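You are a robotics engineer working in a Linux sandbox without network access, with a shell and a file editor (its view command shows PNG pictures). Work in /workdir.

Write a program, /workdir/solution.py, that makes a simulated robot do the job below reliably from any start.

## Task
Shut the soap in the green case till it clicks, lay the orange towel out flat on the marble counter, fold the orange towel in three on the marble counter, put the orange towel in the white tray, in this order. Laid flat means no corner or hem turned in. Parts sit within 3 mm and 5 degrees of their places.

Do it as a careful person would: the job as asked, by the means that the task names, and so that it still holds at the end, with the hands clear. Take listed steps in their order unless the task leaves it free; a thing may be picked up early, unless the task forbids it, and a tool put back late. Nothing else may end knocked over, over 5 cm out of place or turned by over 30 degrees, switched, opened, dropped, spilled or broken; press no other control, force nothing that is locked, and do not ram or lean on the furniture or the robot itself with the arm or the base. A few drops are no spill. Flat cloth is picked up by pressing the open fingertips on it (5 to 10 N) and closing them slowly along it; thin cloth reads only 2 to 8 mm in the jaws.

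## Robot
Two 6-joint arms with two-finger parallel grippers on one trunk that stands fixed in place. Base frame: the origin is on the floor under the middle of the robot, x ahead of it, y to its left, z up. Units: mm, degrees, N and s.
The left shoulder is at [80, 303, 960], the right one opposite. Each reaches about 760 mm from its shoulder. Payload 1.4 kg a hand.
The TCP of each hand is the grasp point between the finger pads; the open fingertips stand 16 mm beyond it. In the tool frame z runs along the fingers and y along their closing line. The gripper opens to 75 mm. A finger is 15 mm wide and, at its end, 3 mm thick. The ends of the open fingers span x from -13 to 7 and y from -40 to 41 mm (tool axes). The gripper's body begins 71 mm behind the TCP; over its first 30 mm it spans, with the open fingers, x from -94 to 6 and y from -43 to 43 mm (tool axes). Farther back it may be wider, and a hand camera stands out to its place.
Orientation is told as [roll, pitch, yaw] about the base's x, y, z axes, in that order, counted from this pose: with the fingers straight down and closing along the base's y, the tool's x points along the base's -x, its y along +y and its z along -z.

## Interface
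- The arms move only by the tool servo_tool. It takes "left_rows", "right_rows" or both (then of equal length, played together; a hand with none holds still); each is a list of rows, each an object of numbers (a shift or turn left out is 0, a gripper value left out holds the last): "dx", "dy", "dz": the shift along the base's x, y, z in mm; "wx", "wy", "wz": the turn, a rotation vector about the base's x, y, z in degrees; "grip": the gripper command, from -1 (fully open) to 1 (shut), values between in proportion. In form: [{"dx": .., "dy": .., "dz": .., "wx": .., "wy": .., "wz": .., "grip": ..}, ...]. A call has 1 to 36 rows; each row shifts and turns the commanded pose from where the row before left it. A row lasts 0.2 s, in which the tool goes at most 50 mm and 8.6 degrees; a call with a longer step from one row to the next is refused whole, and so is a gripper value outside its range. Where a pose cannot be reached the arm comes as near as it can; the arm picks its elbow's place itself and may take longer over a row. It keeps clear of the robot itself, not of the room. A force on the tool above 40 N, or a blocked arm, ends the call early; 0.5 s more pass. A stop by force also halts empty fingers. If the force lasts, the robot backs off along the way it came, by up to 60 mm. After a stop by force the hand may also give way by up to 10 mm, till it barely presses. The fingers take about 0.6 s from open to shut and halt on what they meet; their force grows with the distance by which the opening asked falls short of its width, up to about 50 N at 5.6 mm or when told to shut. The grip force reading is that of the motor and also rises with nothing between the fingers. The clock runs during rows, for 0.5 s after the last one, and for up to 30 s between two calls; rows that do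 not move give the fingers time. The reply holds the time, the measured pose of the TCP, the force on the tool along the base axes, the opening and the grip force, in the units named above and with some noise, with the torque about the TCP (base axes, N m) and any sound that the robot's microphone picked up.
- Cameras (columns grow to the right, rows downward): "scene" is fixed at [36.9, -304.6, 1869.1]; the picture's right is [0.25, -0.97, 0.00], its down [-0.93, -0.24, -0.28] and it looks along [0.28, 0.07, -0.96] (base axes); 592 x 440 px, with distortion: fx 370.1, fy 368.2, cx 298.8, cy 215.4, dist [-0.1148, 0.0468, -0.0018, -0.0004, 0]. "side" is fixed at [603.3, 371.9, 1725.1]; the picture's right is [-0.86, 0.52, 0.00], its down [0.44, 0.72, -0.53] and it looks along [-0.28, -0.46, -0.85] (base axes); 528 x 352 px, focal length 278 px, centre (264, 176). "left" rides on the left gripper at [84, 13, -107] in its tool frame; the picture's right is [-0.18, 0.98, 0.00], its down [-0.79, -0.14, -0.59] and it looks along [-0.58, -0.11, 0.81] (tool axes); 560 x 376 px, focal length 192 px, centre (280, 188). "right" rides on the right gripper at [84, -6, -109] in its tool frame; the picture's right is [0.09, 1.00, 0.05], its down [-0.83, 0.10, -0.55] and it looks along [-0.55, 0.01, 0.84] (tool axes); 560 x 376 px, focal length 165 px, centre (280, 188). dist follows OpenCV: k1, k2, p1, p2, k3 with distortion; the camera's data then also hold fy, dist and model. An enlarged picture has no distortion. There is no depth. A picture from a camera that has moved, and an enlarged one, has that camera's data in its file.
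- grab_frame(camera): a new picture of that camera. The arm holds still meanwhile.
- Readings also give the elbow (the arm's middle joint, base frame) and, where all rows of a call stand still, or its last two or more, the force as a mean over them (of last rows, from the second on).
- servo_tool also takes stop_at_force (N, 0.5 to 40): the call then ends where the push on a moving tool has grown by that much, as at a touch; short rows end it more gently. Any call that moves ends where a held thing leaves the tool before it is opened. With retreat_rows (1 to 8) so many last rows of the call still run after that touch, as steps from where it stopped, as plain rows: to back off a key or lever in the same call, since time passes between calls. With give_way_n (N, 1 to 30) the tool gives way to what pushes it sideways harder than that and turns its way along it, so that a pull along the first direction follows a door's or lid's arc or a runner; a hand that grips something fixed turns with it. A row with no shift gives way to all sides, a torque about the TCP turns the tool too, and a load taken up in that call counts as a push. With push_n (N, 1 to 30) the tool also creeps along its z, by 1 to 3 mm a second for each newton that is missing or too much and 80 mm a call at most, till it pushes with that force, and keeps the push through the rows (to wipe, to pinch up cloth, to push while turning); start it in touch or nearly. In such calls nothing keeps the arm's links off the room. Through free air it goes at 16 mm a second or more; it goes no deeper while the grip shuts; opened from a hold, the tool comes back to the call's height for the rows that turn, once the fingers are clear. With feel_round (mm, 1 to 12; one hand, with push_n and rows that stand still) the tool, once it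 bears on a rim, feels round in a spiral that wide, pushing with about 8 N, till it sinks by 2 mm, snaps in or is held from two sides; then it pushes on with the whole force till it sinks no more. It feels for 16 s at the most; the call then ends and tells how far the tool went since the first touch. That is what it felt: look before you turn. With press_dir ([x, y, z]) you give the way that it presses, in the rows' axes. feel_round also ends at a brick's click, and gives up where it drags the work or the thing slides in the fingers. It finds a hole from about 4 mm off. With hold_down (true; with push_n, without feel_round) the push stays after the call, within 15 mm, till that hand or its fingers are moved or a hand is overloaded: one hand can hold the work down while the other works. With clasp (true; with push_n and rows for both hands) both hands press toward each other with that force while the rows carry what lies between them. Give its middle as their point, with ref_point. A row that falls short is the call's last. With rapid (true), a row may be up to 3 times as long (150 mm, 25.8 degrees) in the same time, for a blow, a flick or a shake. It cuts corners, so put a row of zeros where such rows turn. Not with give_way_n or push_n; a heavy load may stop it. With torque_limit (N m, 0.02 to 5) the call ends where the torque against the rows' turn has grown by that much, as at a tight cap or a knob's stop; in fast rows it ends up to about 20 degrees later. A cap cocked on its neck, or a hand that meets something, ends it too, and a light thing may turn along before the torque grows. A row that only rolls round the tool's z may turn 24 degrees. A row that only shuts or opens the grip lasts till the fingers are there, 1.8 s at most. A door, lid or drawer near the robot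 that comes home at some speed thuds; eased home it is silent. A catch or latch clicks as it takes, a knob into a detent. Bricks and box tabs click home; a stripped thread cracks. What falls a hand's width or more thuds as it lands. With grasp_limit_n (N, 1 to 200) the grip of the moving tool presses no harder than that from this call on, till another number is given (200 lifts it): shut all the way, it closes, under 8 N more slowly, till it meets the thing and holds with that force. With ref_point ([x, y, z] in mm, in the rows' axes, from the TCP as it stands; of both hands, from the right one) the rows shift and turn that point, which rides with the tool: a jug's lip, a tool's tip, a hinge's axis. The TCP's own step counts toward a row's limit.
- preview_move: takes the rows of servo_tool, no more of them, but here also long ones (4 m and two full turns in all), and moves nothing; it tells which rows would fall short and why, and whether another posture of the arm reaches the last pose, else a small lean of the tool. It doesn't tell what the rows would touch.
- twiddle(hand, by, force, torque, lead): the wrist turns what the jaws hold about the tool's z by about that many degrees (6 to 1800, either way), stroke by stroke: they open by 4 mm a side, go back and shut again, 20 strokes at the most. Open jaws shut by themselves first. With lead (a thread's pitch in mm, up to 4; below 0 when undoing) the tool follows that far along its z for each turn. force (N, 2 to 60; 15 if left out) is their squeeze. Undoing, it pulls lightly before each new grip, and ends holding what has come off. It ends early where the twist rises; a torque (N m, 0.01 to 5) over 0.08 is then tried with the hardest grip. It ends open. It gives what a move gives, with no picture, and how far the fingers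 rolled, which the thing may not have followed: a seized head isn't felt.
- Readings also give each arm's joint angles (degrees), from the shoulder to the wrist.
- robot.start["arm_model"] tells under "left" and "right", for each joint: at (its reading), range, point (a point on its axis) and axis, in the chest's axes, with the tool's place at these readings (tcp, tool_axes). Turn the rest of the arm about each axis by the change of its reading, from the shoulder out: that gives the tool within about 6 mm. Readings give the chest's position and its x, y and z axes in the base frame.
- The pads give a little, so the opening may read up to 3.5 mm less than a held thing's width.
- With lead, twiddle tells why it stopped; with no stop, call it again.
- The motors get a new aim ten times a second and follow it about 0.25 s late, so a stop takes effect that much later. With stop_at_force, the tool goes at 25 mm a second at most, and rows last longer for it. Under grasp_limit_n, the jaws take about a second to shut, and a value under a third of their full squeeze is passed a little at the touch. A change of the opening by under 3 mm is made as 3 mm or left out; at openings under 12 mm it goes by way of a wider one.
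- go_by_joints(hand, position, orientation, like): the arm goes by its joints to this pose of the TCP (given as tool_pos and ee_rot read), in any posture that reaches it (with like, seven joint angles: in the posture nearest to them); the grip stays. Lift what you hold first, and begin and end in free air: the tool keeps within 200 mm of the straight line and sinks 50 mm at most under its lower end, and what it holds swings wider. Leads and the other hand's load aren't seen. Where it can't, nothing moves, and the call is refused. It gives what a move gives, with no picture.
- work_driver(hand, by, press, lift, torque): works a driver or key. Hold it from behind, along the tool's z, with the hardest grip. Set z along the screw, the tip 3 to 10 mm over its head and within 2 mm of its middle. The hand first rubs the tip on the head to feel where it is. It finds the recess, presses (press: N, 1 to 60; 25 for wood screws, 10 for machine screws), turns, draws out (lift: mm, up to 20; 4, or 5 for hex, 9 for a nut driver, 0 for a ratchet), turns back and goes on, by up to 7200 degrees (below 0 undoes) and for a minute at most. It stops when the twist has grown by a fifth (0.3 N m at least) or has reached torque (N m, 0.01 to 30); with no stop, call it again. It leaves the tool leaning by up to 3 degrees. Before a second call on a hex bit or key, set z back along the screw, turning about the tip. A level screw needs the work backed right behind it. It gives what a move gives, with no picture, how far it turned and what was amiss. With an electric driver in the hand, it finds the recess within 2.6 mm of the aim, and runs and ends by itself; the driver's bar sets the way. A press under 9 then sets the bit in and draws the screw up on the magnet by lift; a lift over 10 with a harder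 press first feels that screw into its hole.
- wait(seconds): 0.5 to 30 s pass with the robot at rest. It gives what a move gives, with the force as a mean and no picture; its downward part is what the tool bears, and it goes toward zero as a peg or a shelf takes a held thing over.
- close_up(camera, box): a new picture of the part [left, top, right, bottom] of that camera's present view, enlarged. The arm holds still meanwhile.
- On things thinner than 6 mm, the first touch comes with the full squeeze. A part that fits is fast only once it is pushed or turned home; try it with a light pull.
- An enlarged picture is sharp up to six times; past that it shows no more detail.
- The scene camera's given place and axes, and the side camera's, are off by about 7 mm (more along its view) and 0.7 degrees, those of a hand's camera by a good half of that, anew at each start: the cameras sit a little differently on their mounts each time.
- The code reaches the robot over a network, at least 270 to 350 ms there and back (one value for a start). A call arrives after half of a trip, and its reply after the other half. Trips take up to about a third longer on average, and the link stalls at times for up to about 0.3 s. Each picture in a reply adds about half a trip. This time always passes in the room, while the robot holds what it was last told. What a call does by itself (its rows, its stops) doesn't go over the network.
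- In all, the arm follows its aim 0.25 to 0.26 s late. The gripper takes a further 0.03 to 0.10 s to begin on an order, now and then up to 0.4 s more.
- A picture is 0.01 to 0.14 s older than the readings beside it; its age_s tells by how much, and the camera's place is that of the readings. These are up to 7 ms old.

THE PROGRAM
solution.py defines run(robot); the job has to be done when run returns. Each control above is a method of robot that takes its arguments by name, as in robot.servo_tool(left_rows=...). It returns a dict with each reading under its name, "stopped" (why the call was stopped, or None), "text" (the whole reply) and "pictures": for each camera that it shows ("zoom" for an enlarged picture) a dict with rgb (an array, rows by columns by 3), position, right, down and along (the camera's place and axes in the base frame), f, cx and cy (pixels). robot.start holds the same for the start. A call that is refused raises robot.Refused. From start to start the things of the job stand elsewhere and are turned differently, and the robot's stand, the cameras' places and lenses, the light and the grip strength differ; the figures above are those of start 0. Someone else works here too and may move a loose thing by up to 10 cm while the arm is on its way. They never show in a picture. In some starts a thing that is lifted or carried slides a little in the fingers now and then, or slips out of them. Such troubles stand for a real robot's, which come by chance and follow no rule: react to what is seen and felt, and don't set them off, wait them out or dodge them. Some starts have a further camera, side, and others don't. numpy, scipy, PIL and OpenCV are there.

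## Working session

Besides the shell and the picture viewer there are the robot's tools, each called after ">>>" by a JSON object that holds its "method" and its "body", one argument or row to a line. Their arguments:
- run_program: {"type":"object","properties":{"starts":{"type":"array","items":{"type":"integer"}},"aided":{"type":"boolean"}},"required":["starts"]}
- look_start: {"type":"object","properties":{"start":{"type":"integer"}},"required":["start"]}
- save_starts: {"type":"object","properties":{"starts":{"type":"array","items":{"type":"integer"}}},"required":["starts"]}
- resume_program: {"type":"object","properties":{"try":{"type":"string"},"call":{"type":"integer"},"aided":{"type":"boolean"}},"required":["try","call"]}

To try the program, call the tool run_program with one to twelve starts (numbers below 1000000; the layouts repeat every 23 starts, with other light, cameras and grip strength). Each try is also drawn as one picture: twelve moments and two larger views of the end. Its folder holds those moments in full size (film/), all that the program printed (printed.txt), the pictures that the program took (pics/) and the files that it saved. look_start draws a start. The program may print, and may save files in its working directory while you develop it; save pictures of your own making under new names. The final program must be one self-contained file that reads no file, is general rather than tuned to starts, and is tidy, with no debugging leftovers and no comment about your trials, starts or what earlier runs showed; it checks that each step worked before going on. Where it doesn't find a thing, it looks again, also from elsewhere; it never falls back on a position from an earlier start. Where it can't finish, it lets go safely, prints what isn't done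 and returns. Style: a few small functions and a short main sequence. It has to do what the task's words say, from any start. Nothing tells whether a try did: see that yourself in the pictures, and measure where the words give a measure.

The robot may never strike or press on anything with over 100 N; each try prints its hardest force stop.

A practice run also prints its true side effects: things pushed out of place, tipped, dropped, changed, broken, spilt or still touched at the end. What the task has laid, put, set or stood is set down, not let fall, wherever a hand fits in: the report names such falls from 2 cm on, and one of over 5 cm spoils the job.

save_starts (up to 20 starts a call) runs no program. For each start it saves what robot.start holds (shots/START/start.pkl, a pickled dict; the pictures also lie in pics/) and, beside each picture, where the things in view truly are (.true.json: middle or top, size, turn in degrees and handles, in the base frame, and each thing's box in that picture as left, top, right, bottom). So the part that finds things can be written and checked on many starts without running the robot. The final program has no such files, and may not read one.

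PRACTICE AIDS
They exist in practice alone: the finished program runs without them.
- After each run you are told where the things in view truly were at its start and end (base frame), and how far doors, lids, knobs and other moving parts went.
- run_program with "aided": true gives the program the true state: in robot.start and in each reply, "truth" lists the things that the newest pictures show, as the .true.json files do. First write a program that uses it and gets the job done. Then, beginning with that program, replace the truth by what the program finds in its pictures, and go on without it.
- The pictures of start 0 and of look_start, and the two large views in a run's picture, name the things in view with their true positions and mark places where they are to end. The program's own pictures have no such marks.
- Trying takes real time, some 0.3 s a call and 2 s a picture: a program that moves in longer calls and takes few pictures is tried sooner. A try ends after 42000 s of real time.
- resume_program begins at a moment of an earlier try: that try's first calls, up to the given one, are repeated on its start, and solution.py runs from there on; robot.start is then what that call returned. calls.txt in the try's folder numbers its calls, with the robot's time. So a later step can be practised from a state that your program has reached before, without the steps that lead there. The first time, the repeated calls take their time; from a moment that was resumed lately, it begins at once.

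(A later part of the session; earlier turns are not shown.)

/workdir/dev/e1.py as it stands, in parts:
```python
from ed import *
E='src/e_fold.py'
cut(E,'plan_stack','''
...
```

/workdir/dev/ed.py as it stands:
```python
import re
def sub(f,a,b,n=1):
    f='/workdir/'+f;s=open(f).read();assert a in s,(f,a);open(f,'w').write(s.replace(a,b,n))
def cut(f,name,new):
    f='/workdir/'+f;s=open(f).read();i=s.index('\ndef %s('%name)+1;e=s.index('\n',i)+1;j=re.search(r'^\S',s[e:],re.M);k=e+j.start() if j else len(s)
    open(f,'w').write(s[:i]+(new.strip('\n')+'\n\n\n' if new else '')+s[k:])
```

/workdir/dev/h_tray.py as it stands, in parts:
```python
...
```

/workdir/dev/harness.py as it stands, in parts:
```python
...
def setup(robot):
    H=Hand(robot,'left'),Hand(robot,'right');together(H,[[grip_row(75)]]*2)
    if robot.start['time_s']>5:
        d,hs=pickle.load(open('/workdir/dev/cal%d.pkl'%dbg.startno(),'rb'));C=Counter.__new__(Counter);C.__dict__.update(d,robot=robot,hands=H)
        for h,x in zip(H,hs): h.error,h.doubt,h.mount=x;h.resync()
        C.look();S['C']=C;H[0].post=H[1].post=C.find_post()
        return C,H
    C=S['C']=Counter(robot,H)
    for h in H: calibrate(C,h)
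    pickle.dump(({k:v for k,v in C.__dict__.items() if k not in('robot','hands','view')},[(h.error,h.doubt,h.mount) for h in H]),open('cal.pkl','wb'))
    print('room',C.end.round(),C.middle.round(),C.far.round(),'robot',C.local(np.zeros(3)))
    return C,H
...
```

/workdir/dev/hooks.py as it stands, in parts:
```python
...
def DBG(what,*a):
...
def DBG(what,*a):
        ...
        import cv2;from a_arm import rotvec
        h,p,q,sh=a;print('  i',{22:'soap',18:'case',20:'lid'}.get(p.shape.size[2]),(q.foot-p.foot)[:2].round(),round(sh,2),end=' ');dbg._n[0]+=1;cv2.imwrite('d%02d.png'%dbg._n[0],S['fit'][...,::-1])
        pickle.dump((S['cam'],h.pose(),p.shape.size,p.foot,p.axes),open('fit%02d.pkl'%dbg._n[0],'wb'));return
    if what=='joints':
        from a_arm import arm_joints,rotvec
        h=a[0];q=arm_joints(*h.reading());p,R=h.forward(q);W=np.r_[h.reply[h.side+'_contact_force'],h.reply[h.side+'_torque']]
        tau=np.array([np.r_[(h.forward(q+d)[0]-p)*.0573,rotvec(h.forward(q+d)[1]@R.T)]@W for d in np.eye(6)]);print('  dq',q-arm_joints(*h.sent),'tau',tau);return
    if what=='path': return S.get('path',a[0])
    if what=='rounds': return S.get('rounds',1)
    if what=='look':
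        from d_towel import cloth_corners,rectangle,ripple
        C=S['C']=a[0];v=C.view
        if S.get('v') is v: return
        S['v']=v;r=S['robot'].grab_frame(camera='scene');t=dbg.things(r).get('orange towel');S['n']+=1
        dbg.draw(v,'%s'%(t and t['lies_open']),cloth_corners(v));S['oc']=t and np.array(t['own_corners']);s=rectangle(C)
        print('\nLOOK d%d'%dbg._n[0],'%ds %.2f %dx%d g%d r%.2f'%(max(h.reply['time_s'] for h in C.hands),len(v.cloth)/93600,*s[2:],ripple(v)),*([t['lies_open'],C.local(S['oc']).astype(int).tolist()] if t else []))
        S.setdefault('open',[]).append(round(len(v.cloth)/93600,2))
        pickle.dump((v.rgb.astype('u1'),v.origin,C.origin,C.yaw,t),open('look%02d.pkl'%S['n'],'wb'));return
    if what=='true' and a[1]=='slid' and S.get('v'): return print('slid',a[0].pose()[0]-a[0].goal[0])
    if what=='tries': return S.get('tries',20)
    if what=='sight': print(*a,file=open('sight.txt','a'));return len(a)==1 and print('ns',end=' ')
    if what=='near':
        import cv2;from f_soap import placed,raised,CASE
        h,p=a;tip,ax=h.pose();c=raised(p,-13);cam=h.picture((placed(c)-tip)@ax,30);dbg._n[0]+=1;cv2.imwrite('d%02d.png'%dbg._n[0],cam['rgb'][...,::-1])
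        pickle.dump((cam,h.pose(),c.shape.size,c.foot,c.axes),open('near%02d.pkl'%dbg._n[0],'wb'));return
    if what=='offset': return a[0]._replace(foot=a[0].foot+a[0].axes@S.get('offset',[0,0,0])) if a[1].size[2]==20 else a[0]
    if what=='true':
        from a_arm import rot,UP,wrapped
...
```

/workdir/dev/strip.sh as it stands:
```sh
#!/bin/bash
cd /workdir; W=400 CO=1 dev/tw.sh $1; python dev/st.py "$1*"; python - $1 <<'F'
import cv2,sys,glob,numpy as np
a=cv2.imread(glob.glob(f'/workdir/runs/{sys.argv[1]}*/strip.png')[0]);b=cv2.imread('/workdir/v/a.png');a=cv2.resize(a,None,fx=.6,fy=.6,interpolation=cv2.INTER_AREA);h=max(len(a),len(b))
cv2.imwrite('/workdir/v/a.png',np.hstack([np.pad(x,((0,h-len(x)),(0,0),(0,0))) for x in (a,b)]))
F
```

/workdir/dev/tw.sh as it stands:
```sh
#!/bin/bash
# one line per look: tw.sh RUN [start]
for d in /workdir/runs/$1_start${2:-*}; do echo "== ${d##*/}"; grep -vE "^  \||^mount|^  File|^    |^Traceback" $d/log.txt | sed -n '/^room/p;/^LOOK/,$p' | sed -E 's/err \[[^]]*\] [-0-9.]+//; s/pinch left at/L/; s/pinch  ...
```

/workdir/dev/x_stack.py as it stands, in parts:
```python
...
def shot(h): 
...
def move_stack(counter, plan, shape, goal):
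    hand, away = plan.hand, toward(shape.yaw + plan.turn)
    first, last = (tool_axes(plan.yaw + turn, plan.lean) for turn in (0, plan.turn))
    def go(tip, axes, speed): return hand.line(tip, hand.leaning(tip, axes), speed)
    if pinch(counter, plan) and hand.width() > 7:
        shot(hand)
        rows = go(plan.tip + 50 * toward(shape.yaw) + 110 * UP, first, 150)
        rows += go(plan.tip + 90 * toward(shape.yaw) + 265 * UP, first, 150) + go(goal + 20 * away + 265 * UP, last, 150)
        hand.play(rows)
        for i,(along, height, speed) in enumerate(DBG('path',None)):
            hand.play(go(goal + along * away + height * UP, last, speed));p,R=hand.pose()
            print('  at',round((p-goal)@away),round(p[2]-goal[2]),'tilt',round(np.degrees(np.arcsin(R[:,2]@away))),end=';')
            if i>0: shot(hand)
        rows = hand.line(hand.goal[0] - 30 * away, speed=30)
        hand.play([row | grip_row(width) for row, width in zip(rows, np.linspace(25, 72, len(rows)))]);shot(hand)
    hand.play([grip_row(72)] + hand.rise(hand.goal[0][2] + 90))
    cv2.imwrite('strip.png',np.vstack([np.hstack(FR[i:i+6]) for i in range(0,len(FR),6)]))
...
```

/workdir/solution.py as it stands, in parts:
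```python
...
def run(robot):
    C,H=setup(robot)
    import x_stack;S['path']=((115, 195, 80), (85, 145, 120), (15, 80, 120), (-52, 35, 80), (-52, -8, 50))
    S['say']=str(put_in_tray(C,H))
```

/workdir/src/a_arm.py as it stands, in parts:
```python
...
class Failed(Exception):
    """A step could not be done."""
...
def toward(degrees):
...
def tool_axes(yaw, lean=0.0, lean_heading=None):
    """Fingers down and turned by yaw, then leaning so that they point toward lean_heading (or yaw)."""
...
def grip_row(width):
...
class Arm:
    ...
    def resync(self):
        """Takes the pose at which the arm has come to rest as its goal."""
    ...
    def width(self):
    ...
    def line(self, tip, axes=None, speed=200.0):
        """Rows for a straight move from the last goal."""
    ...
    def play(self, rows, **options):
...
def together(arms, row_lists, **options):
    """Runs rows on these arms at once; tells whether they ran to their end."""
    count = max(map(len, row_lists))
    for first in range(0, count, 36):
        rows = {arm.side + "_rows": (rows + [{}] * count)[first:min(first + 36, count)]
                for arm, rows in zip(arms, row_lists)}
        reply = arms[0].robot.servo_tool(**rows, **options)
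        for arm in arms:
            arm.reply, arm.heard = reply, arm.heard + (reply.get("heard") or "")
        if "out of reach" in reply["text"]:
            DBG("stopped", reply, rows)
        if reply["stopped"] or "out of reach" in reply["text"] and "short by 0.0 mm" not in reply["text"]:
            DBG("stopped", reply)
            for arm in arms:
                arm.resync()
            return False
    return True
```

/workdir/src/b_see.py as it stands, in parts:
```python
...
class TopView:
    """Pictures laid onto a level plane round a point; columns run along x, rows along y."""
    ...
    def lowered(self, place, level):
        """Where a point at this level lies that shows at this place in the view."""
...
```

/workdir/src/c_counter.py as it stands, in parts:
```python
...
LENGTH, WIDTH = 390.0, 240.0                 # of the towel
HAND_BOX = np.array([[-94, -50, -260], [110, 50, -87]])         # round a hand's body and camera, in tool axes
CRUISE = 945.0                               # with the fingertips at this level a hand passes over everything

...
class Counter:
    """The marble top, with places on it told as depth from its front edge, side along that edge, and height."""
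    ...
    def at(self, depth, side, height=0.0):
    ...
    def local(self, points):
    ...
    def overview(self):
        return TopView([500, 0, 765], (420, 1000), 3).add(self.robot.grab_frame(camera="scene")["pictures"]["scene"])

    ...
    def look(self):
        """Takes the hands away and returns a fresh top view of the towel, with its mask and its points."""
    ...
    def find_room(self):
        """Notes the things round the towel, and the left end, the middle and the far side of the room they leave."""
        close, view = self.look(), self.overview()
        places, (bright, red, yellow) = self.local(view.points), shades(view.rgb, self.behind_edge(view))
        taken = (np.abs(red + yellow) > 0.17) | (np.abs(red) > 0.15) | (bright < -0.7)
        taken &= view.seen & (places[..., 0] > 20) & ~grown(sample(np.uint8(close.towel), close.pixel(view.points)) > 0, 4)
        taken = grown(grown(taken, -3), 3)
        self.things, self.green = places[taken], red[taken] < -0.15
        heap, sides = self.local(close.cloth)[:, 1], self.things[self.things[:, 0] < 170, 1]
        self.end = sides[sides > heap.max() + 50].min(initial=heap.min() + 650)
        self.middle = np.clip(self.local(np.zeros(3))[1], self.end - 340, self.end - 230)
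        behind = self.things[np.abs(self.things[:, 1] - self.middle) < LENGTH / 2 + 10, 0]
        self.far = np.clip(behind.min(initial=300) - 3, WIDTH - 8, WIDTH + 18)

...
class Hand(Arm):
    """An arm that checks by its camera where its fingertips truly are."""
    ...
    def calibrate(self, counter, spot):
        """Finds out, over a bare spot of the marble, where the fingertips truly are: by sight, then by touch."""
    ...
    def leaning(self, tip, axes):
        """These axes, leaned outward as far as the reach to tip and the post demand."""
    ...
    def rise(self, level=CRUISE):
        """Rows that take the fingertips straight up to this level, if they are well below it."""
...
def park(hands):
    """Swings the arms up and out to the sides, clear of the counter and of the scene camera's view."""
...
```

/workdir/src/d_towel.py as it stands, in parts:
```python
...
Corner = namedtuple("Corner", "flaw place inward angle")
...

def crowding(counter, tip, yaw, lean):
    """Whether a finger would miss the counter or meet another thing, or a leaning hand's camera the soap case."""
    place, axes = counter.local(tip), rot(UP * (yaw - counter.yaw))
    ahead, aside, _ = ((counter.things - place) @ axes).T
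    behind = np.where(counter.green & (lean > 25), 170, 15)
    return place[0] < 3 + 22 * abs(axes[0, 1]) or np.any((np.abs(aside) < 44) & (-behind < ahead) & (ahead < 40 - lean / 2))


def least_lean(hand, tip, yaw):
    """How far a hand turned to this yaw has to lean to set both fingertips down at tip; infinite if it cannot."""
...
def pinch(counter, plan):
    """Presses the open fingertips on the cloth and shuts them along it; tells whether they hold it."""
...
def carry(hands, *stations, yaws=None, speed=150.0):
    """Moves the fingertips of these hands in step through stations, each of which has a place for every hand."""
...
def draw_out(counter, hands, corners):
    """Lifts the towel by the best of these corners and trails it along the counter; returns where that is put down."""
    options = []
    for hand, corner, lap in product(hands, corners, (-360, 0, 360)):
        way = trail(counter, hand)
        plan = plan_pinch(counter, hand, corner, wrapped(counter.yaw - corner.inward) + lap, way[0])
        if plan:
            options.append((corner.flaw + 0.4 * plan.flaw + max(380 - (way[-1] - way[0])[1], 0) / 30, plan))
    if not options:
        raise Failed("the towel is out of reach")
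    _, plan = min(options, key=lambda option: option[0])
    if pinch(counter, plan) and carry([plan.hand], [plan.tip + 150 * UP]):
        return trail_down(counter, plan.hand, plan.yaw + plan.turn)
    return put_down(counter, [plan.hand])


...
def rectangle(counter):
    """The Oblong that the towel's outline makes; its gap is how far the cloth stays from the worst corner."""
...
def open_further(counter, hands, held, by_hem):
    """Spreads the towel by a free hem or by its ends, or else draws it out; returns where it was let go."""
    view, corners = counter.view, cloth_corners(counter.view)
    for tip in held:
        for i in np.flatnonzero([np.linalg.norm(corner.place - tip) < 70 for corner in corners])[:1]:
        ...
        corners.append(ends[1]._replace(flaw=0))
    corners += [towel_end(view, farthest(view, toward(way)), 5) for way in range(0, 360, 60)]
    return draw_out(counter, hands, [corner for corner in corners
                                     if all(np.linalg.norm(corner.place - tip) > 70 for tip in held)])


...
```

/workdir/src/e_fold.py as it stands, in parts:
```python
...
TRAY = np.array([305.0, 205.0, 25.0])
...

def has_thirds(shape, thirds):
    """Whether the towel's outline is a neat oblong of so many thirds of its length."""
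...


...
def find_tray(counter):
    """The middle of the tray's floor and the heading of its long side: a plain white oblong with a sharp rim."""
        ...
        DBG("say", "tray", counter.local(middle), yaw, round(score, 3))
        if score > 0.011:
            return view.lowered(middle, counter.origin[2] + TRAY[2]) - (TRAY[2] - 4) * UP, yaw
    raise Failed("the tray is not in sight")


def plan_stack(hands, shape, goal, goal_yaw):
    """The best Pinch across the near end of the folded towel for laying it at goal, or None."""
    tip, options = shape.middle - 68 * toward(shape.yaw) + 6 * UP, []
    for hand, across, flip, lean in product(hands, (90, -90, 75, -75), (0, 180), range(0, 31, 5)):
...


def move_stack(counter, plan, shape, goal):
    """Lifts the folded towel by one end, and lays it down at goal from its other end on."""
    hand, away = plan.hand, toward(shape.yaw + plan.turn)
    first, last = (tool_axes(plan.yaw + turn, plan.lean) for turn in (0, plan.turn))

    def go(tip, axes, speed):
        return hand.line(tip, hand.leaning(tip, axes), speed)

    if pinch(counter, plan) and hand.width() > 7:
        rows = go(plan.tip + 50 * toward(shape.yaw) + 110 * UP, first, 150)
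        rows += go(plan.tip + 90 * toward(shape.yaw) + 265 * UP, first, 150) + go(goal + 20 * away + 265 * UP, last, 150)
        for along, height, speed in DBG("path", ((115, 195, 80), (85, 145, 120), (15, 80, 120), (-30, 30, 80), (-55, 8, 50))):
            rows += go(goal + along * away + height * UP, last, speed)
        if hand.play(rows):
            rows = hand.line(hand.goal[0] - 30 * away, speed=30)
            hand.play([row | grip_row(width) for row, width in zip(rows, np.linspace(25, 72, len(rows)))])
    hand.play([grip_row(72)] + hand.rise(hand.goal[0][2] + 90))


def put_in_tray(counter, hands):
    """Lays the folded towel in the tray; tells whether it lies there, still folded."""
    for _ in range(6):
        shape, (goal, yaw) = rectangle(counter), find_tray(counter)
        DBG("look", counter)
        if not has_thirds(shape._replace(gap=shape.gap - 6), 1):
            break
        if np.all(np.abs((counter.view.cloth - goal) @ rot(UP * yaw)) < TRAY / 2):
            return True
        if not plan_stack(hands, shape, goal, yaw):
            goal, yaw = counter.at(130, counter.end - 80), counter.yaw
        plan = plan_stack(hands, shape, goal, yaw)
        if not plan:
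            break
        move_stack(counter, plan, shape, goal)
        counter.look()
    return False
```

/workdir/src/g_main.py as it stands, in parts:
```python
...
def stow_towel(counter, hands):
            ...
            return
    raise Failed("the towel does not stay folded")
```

View /workdir/v/a.png

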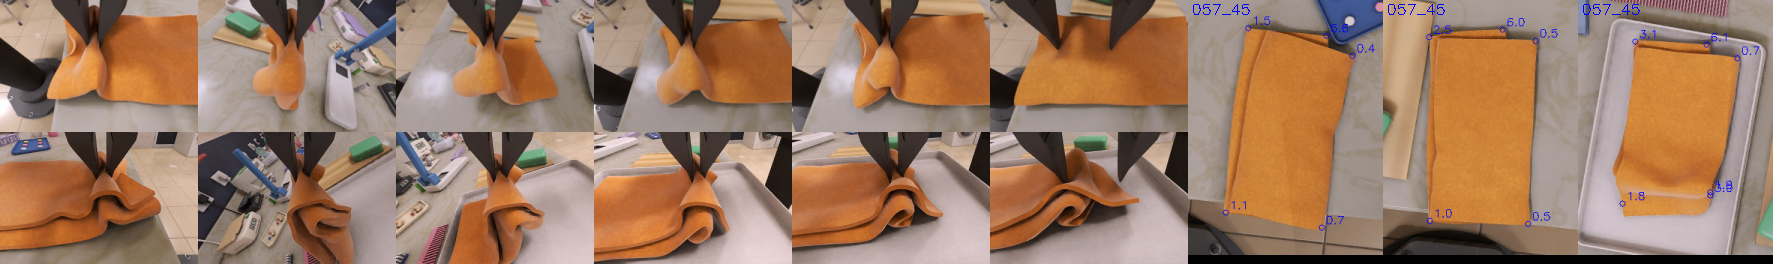

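```bash
cd /workdir; python - <<'E'
s=open('dev/x_stack.py').read()
s=s.replace('''        rows = hand.line(hand.goal[0] - 30 * away, speed=30)
        hand.play([row | grip_row(width) for row, width in zip(rows, np.linspace(25, 72, len(rows)))]);shot(hand)''','''        rows = hand.line(hand.goal[0] - 25 * away + 6 * UP, rot(np.cross(away, UP) * 12) @ last, speed=15)
        hand.play([row | grip_row(width) for row, width in zip(rows, np.linspace(14, 72, len(rows)))]);shot(hand)''')
s=s.replace("    hand, away = plan.hand","    plan=plan._replace(tip=plan.tip+(60-shape.deep/2+68+3)*toward(shape.yaw))\n    hand, away = plan.hand")
s+='''
def trial(counter,hands,n):
    for _ in range(n):
        shape, (goal, yaw) = rectangle(counter), find_tray(counter)
        DBG("look", counter)
        if not plan_stack(hands, shape, goal, yaw):
            goal, yaw = counter.at(130, counter.end - 80), counter.yaw
        plan = plan_stack(hands, shape, goal, yaw)
        if not plan: break
        move_stack(counter, plan, shape, goal)
        counter.look()
    DBG("look", counter)
'''
open('dev/x_stack.py','w').write(s)
E
sed -i "s/S\['say'\]=str(put_in_tray(C,H))/x_stack.trial(C,H,4)/" solution.py
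```

```text
(no output)
```

>>> {"method": "resume_program", "body": {
  "try": "054_start45",
  "call": 453,
  "aided": true
}}

```text
start 45: the program ran to its end; ended at 1051 s after 129 calls; force stops 0; side effects: none; picture: runs/058_start45/film.png
truly, at the start (base frame, mm): green soap case middle [582.0, 54.0, 773.0], turned -15.0 degrees; small soap cake middle [486.0, 15.0, 775.0], turned 10.0 degrees; soap case lid middle [662.0, 33.0, 774.0], turned -172.0 degrees; orange towel middle [523.0, -480.0, 778.0], its own corners [[492.0, -387.0, 761.0], [602.0, -490.0, 761.0], [643.0, -494.0, 800.0], [415.0, -543.0, 762.0]], 32% lying open; marble counter top [579.0, 66.0, 758.0], turned -96.0 degrees; white tray top [607.0, 235.0, 762.0], turned -10.0 degrees; white tray middle [607.0, 235.0, 771.0], turned -10.0 degrees; tablet counting tray middle [681.0, -328.0, 763.0], turned -65.0 degrees; soap board middle [582.0, 51.0, 761.0], turned -9.0 degrees
truly, at the end (base frame, mm): soap case lid middle [517.0, 75.0, 786.0], turned -116.0 degrees; orange towel middle [611.0, 236.0, 773.0], its own corners [[495.0, 195.0, 772.0], [502.0, 307.0, 788.0], [726.0, 289.0, 796.0], [730.0, 179.0, 776.0]], 36% lying open; marble counter top [579.0, 66.0, 758.0], turned -96.0 degrees; white tray top [607.0, 235.0, 762.0], turned -10.0 degrees
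truly, parts that move: top hearing drawer slides from 0 (shut) to 380 (open) mm: 0 at the start, 0 to 0 on the way, 0 at the end; sunday lid turns from 0 (shut) to 115 (open) degrees: -0 at the start, -0 to -0 on the way, -0 at the end; monday lid turns from 0 (shut) to 115 (open) degrees: -0 at the start, -0 to -0 on the way, -0 at the end; tuesday lid turns from 0 (shut) to 115 (open) degrees: -0 at the start, -0 to -0 on the way, -0 at the end; wednesday lid turns from 0 (shut) to 115 (open) degrees: -0 at the start, -0 to -0 on the way, -0 at the end; crusher lever turns from 0 (shut) to 80 (open) degrees: 80 at the start, 80 to 80 on the way, 80 at the end; ultraviolet sanitiser start button slides from 0 (shut) to 3 (open) mm: -0 at the start, -0 to -0 on the way, -0 at the end; top tablet drawer slides from 0 (shut) to 380 (open) mm: 38.7 at the start, 38.7 to 38.7 on the way, 38.7 at the end
[0.37, 0.37, 0.37, 0.37, 0.37]
```

```bash
/workdir/dev/strip.sh 058 | cut -c1-270
```

```text
== 058_start45

d1 862s 0.37 249x139 g9 r0.24 0.37 [[-1 -254 2] [-4 -143 18] [238 -168 21] [240 -248 7]] R [47 -203] y80 l0 c0 71 w 11.2 at 112 186 tilt 30; at 89 146 tilt 23; at 25 81 tilt 8; at -45 31 tilt 1; at -43 15 tilt 2;tray [178.9 242.4 25 ] -10.75 0.044 
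d2 909s 0.37 250x139 g4 r0.11 0.37 [[28 -137 2] [2 -28 19] [243 -7 27] [260 -87 6]] L [64 -84] y-89 l19 c0 65 w 13 at 106 177 tilt 41; at 83 141 tilt 33; at 16 78 tilt 15; at -53 26 tilt -1; at -53 10 tilt 0;tray [177.2 242.3 25 ] -9.25 0.026 
d3 963s 0.37 252x138 g4 r0.07 0.37 [[69 190 6] [54 302 23] [297 301 28] [309 217 7]] ns L [112 240] y85 l0 c0 65 w 13 at 103 169 tilt 45; at 82 136 tilt 36; at 12 73 tilt 16; at -55 29 tilt 1; at -54 6 tilt 1;tray [177.2 242.3 25 ] -9.25 0.025 
d4 1005s 0.37 250x137 g3 r0.24 0.37 [[65 198 6] [52 308 22] [283 324 29] [302 226 9]] ns L [111 251] y86 l0 c0 69 w 13 at 104 170 tilt 45; at 82 136 tilt 36; at 13 74 tilt 16; at -54 30 tilt 1; at -53 5 tilt 1; 
d5 1048s 0.37 249x137 g6 r0.24 0.36 [[63 195 7] [57 308 23] [282 314 31] [298 205 11]] 
```

View /workdir/v/a.png

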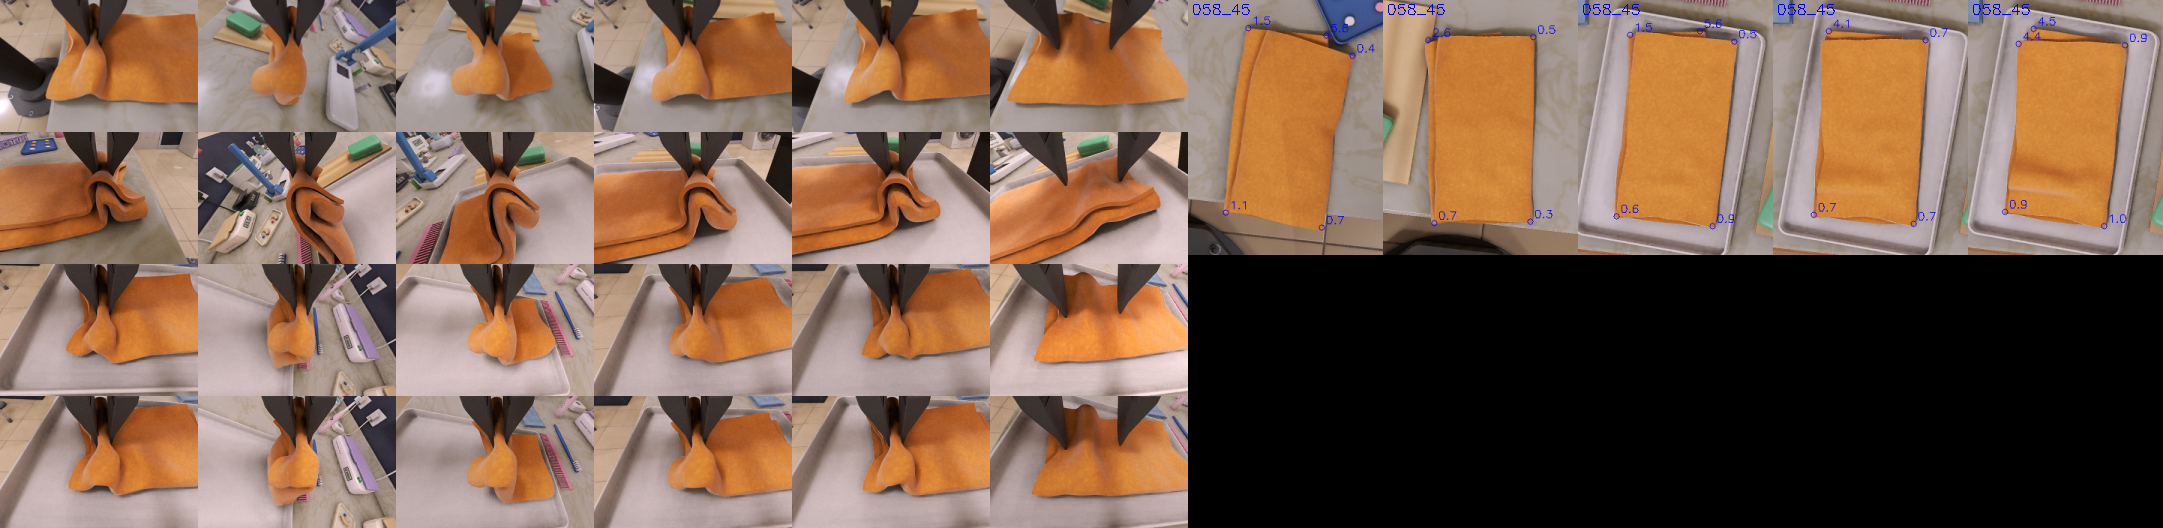

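```bash
cd /workdir/dev; python - <<'E'
from ed import *
sub('src/e_fold.py','shape.middle - 68 * toward(shape.yaw) + 6 * UP','shape.middle + (63 - shape.deep / 2) * toward(shape.yaw) + 6 * UP')
cut('src/e_fold.py','move_stack','''def move_stack(counter, plan, shape, goal):
    """Lifts the folded towel by one end, lays it down at goal from its other end on, and strokes the pinch out."""
    hand, away = plan.hand, toward(shape.yaw + plan.turn)
    first, last = (tool_axes(plan.yaw + turn, plan.lean) for turn in (0, plan.turn))

    def go(tip, axes, speed):
        return hand.line(tip, hand.leaning(tip, axes), speed)

    if pinch(counter, plan) and hand.width() > 7:
        rows = go(plan.tip + 50 * toward(shape.yaw) + 110 * UP, first, 150)
        rows += go(plan.tip + 90 * toward(shape.yaw) + 265 * UP, first, 150) + go(goal + 20 * away + 265 * UP, last, 150)
        for along, height, speed in ((110, 195, 80), (82, 145, 120), (12, 80, 120), (-52, 35, 80), (-52, -8, 50)):
            rows += go(goal + along * away + height * UP, last, speed)
        if hand.play(rows):
            rows = hand.line(hand.goal[0] - 25 * away + 6 * UP, rot(np.cross(away, UP) * 12) @ last, speed=15)
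            hand.play([row | grip_row(width) for row, width in zip(rows, np.linspace(14, 72, len(rows)))])
    hand.play([grip_row(72)] + hand.rise(hand.goal[0][2] + 90))
''')
cut('src/e_fold.py','put_in_tray','''def put_in_tray(counter, hands):
    """Lays the folded towel in the tray; tells whether it lies there, still folded."""
    for _ in range(7):
        shape, (goal, yaw) = rectangle(counter), find_tray(counter)
        DBG("look", counter)
        if not has_thirds(shape, 1, 1.7):
            break
        if np.all(np.abs((counter.view.cloth - goal) @ rot(UP * yaw)) < TRAY / 2) and has_thirds(shape, 1, 1.1):
            return True
        if not plan_stack(hands, shape, goal, yaw):
            goal, yaw = counter.at(130, counter.end - 80), counter.yaw
        plan = plan_stack(hands, shape, goal, yaw)
        if not plan:
            break
        move_stack(counter, plan, shape, goal)
        counter.look()
    return False
''')
cut('src/e_fold.py','has_thirds','''def has_thirds(shape, thirds, leeway=1.0):
    """Whether the towel's outline is a neat oblong of so many thirds of its length."""
    return max(shape.gap / 16, abs(shape.deep - WIDTH - 5) / 23, abs(shape.wide - thirds * LENGTH / 3 - 3) / 25) < leeway
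''')
sub('src/e_fold.py','''        if score > 0.011:
            return view.lowered(middle, counter.origin[2] + TRAY[2]) - (TRAY[2] - 4) * UP, yaw
''','''        if score > 0.011:
            middle = view.lowered(middle, counter.origin[2] + TRAY[2])
            corners = middle + TRAY / 2 * [[1, 1, 0], [1, -1, 0], [-1, -1, 0], [-1, 1, 0]] @ rot(-UP * yaw)
            counter.rim = counter.local(np.linspace(corners, np.roll(corners, 1, 0), 30).reshape(-1, 3))
            return middle - (TRAY[2] - 4) * UP, yaw
''')
sub('src/c_counter.py','''        self.things, self.green = places[taken], red[taken] < -0.15
''','''        self.things, self.case, self.rim = places[taken], places[taken & (red < -0.15)], np.zeros((0, 3))
''')
cut('src/d_towel.py','crowding','''def crowding(counter, tip, yaw, lean):
    """How much is in the way of a pinch: the counter's edge, other things, the soap case, the tray's rim."""
    place, axes = counter.local(tip), rot(UP * (yaw - counter.yaw))
    count = int(place[0] < 3 + 22 * abs(axes[0, 1]))
    for points, behind in ((counter.things, 15), (counter.case, 170 if lean > 25 else 15), (counter.rim, 25)):
        ahead, aside, _ = ((points - place) @ axes).T
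        count += np.any((np.abs(aside) < 44) & (-behind < ahead) & (ahead < 40 - lean / 2))
    return count
''')
sub('src/d_towel.py','''    if pinch(counter, plan) and carry([plan.hand], [plan.tip + 150 * UP]):''','''    lift = 150 if counter.local(plan.tip)[1] < counter.end else 380
    if pinch(counter, plan) and carry([plan.hand], [plan.tip + lift * UP]):''')
sub('src/d_towel.py','''for way in range(0, 360, 60)]
''','''for way in range(0, 360, 60)]
    corners.append(Corner(9, view.cloth.mean(0) - 33 * toward(0), 0, 180))
''')
sub('src/g_main.py','''    raise Failed("the towel does not stay folded")
''','''    raise Failed("the towel does not stay folded")


def give_up(hands):
    """Sets down whatever the hands hold, opens them and takes them away."""
    for hand in hands:
        hand.resync()
    holding = [hand for hand in hands if hand.width() > 2 and hand.reply[hand.side + "_grasp_force"] > 5]
    if holding:
        carry(holding, [np.r_[hand.goal[0][:2], LEVEL + 10] for hand in holding], speed=60)
        together(holding, [[grip_row(75)]] * len(holding))
    park(hands)


def run(robot):
    hands = Hand(robot, "left"), Hand(robot, "right")
    left_to_do = ["shutting the soap in its case", "laying the towel flat, folding it and putting it in the tray"]
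    try:
        counter = Counter(robot, hands)
        for hand in hands:
            calibrate(counter, hand)
        for step in (shut_soap, stow_towel):
            step(counter, hands)
            print("Done:", left_to_do.pop(0))
    except (Failed, robot.Refused) as reason:
        print(f"Stopped: {reason}. Not done: {'; '.join(left_to_do)}.")
        give_up(hands)
''')
sub('src/c_counter.py','''CRUISE = 945.0 ''','''LEVEL = 765.0                                # of the counter as the scene camera is taken to see it; hands calibrate to this
CRUISE = 945.0 ''')
sub('src/c_counter.py','TopView([500, 0, 765]','TopView([500, 0, LEVEL]')
E
grep -n "\.green" ../src/*.py; cat > build.py <<'E'
import re,glob,ast
out=[]
for f in sorted(glob.glob('/workdir/src/[a-g]_*.py')):
    s=open(f).read()
    s=re.sub(r'^from (\w+ import \*|hooks import DBG)\n','',s,flags=re.M)
    s=s.replace('''        if "out of reach" in reply["text"]:\n            DBG("stopped", reply, rows)\n''','')
    s=re.sub(r'^ *DBG\(.*\)\n','',s,flags=re.M)
    s=re.sub(r'DBG\("\w+", (\d+)\)',r'\1',s)
    out.append(s.strip('\n'))
s=open('/workdir/src/head.txt').read()+'\n\n\n'.join(out)+'\n'
assert 'DBG' not in s;ast.parse(s);open('/workdir/solution.py','w').write(s)
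print(len(s.split('\n')),'lines; longest',max(map(len,s.split('\n'))))
E
cat > ../src/head.txt <<'E'
"""Shuts the soap in its case, lays the towel out flat, folds it in three and puts it in the tray.

Things are found in top views made from the scene camera's pictures. Each hand learns where its fingertips
are in those views by matching the marble's veins in its own camera, and the counter's height by touch.
Lengths are in mm, angles in degrees and forces in N.
"""
E
python build.py; cat dbg.py | head -30
```

```text
1578 lines; longest 138
import numpy as np,cv2,pickle,time
from geo import project
np.set_printoptions(suppress=True,linewidth=200,precision=1)
def things(r):
    T={}
    for t in r.get('truth',[]): T[t['name']+('T' if 'top' in t else '')]=t
    return T
def zoom(robot,P,mm,cam='scene',cams=None):
    c=(cams or robot.start['pictures'])[cam];u,v=project(c,P);h=mm*c['f']/np.linalg.norm(c['position']-P)
    H,W=c['rgb'].shape[:2]
    return robot.close_up(camera=cam,box=[float(max(0,u-h)),float(max(0,v-h)),float(min(W,u+h)),float(min(H,v+h))])
def extra(r): return {k:v for k,v in r.items() if not k.startswith(('left','right','chest','stopped')) and k not in('text','truth','pictures','time_s','arm_model') and v}
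def log(a,tag=''):
    p,R=a.pose()
    print(tag,'t',a.reply['time_s'],'goal',a.goal[0],'err',p-a.goal[0],'F',a.reply.get(a.side+'_mean force',a.reply[a.side+'_contact_force']),'w',a.width(),extra(a.reply) or '')
def tw(r):
    t=things(r).get('orange towel')
    if t: print('   towel',np.array(t['own_corners']).astype(int).tolist(),t['lies_open'],t['top_z'])
    return t
import os
def startno(): return int(os.getcwd().split('start')[-1].split('_')[0])
class CF:
    def __init__(s,T):
        s.o=np.array(T['marble counterT']['top']);s.yaw=T['marble counterT']['yaw']+90;a=np.radians(s.yaw);s.R=np.array([[np.cos(a),-np.sin(a),0],[np.sin(a),np.cos(a),0],[0,0,1]])
    def __call__(s,x,y,z=0): return s.o+s.R@[x,y,z]
    def inv(s,p): return (np.array(p)-s.o)@s.R
_n=[0]
def draw(view,tag,corners=(),poly=None):
    im=view.rgb.astype('u1').copy()
    if getattr(view,'towel',None) is not None:
```

```bash
cd /workdir; sed -i "s/S.get('rounds',1)/S.get('rounds',3)/; s/S.get('tries',20)/S.get('tries',24)/" dev/hooks.py; sed -i 's/;together(H,\[\[grip_row(75)\]\]\*2)//' dev/harness.py; cp dev/harness.py solution.py
```

```text
(no output)
```

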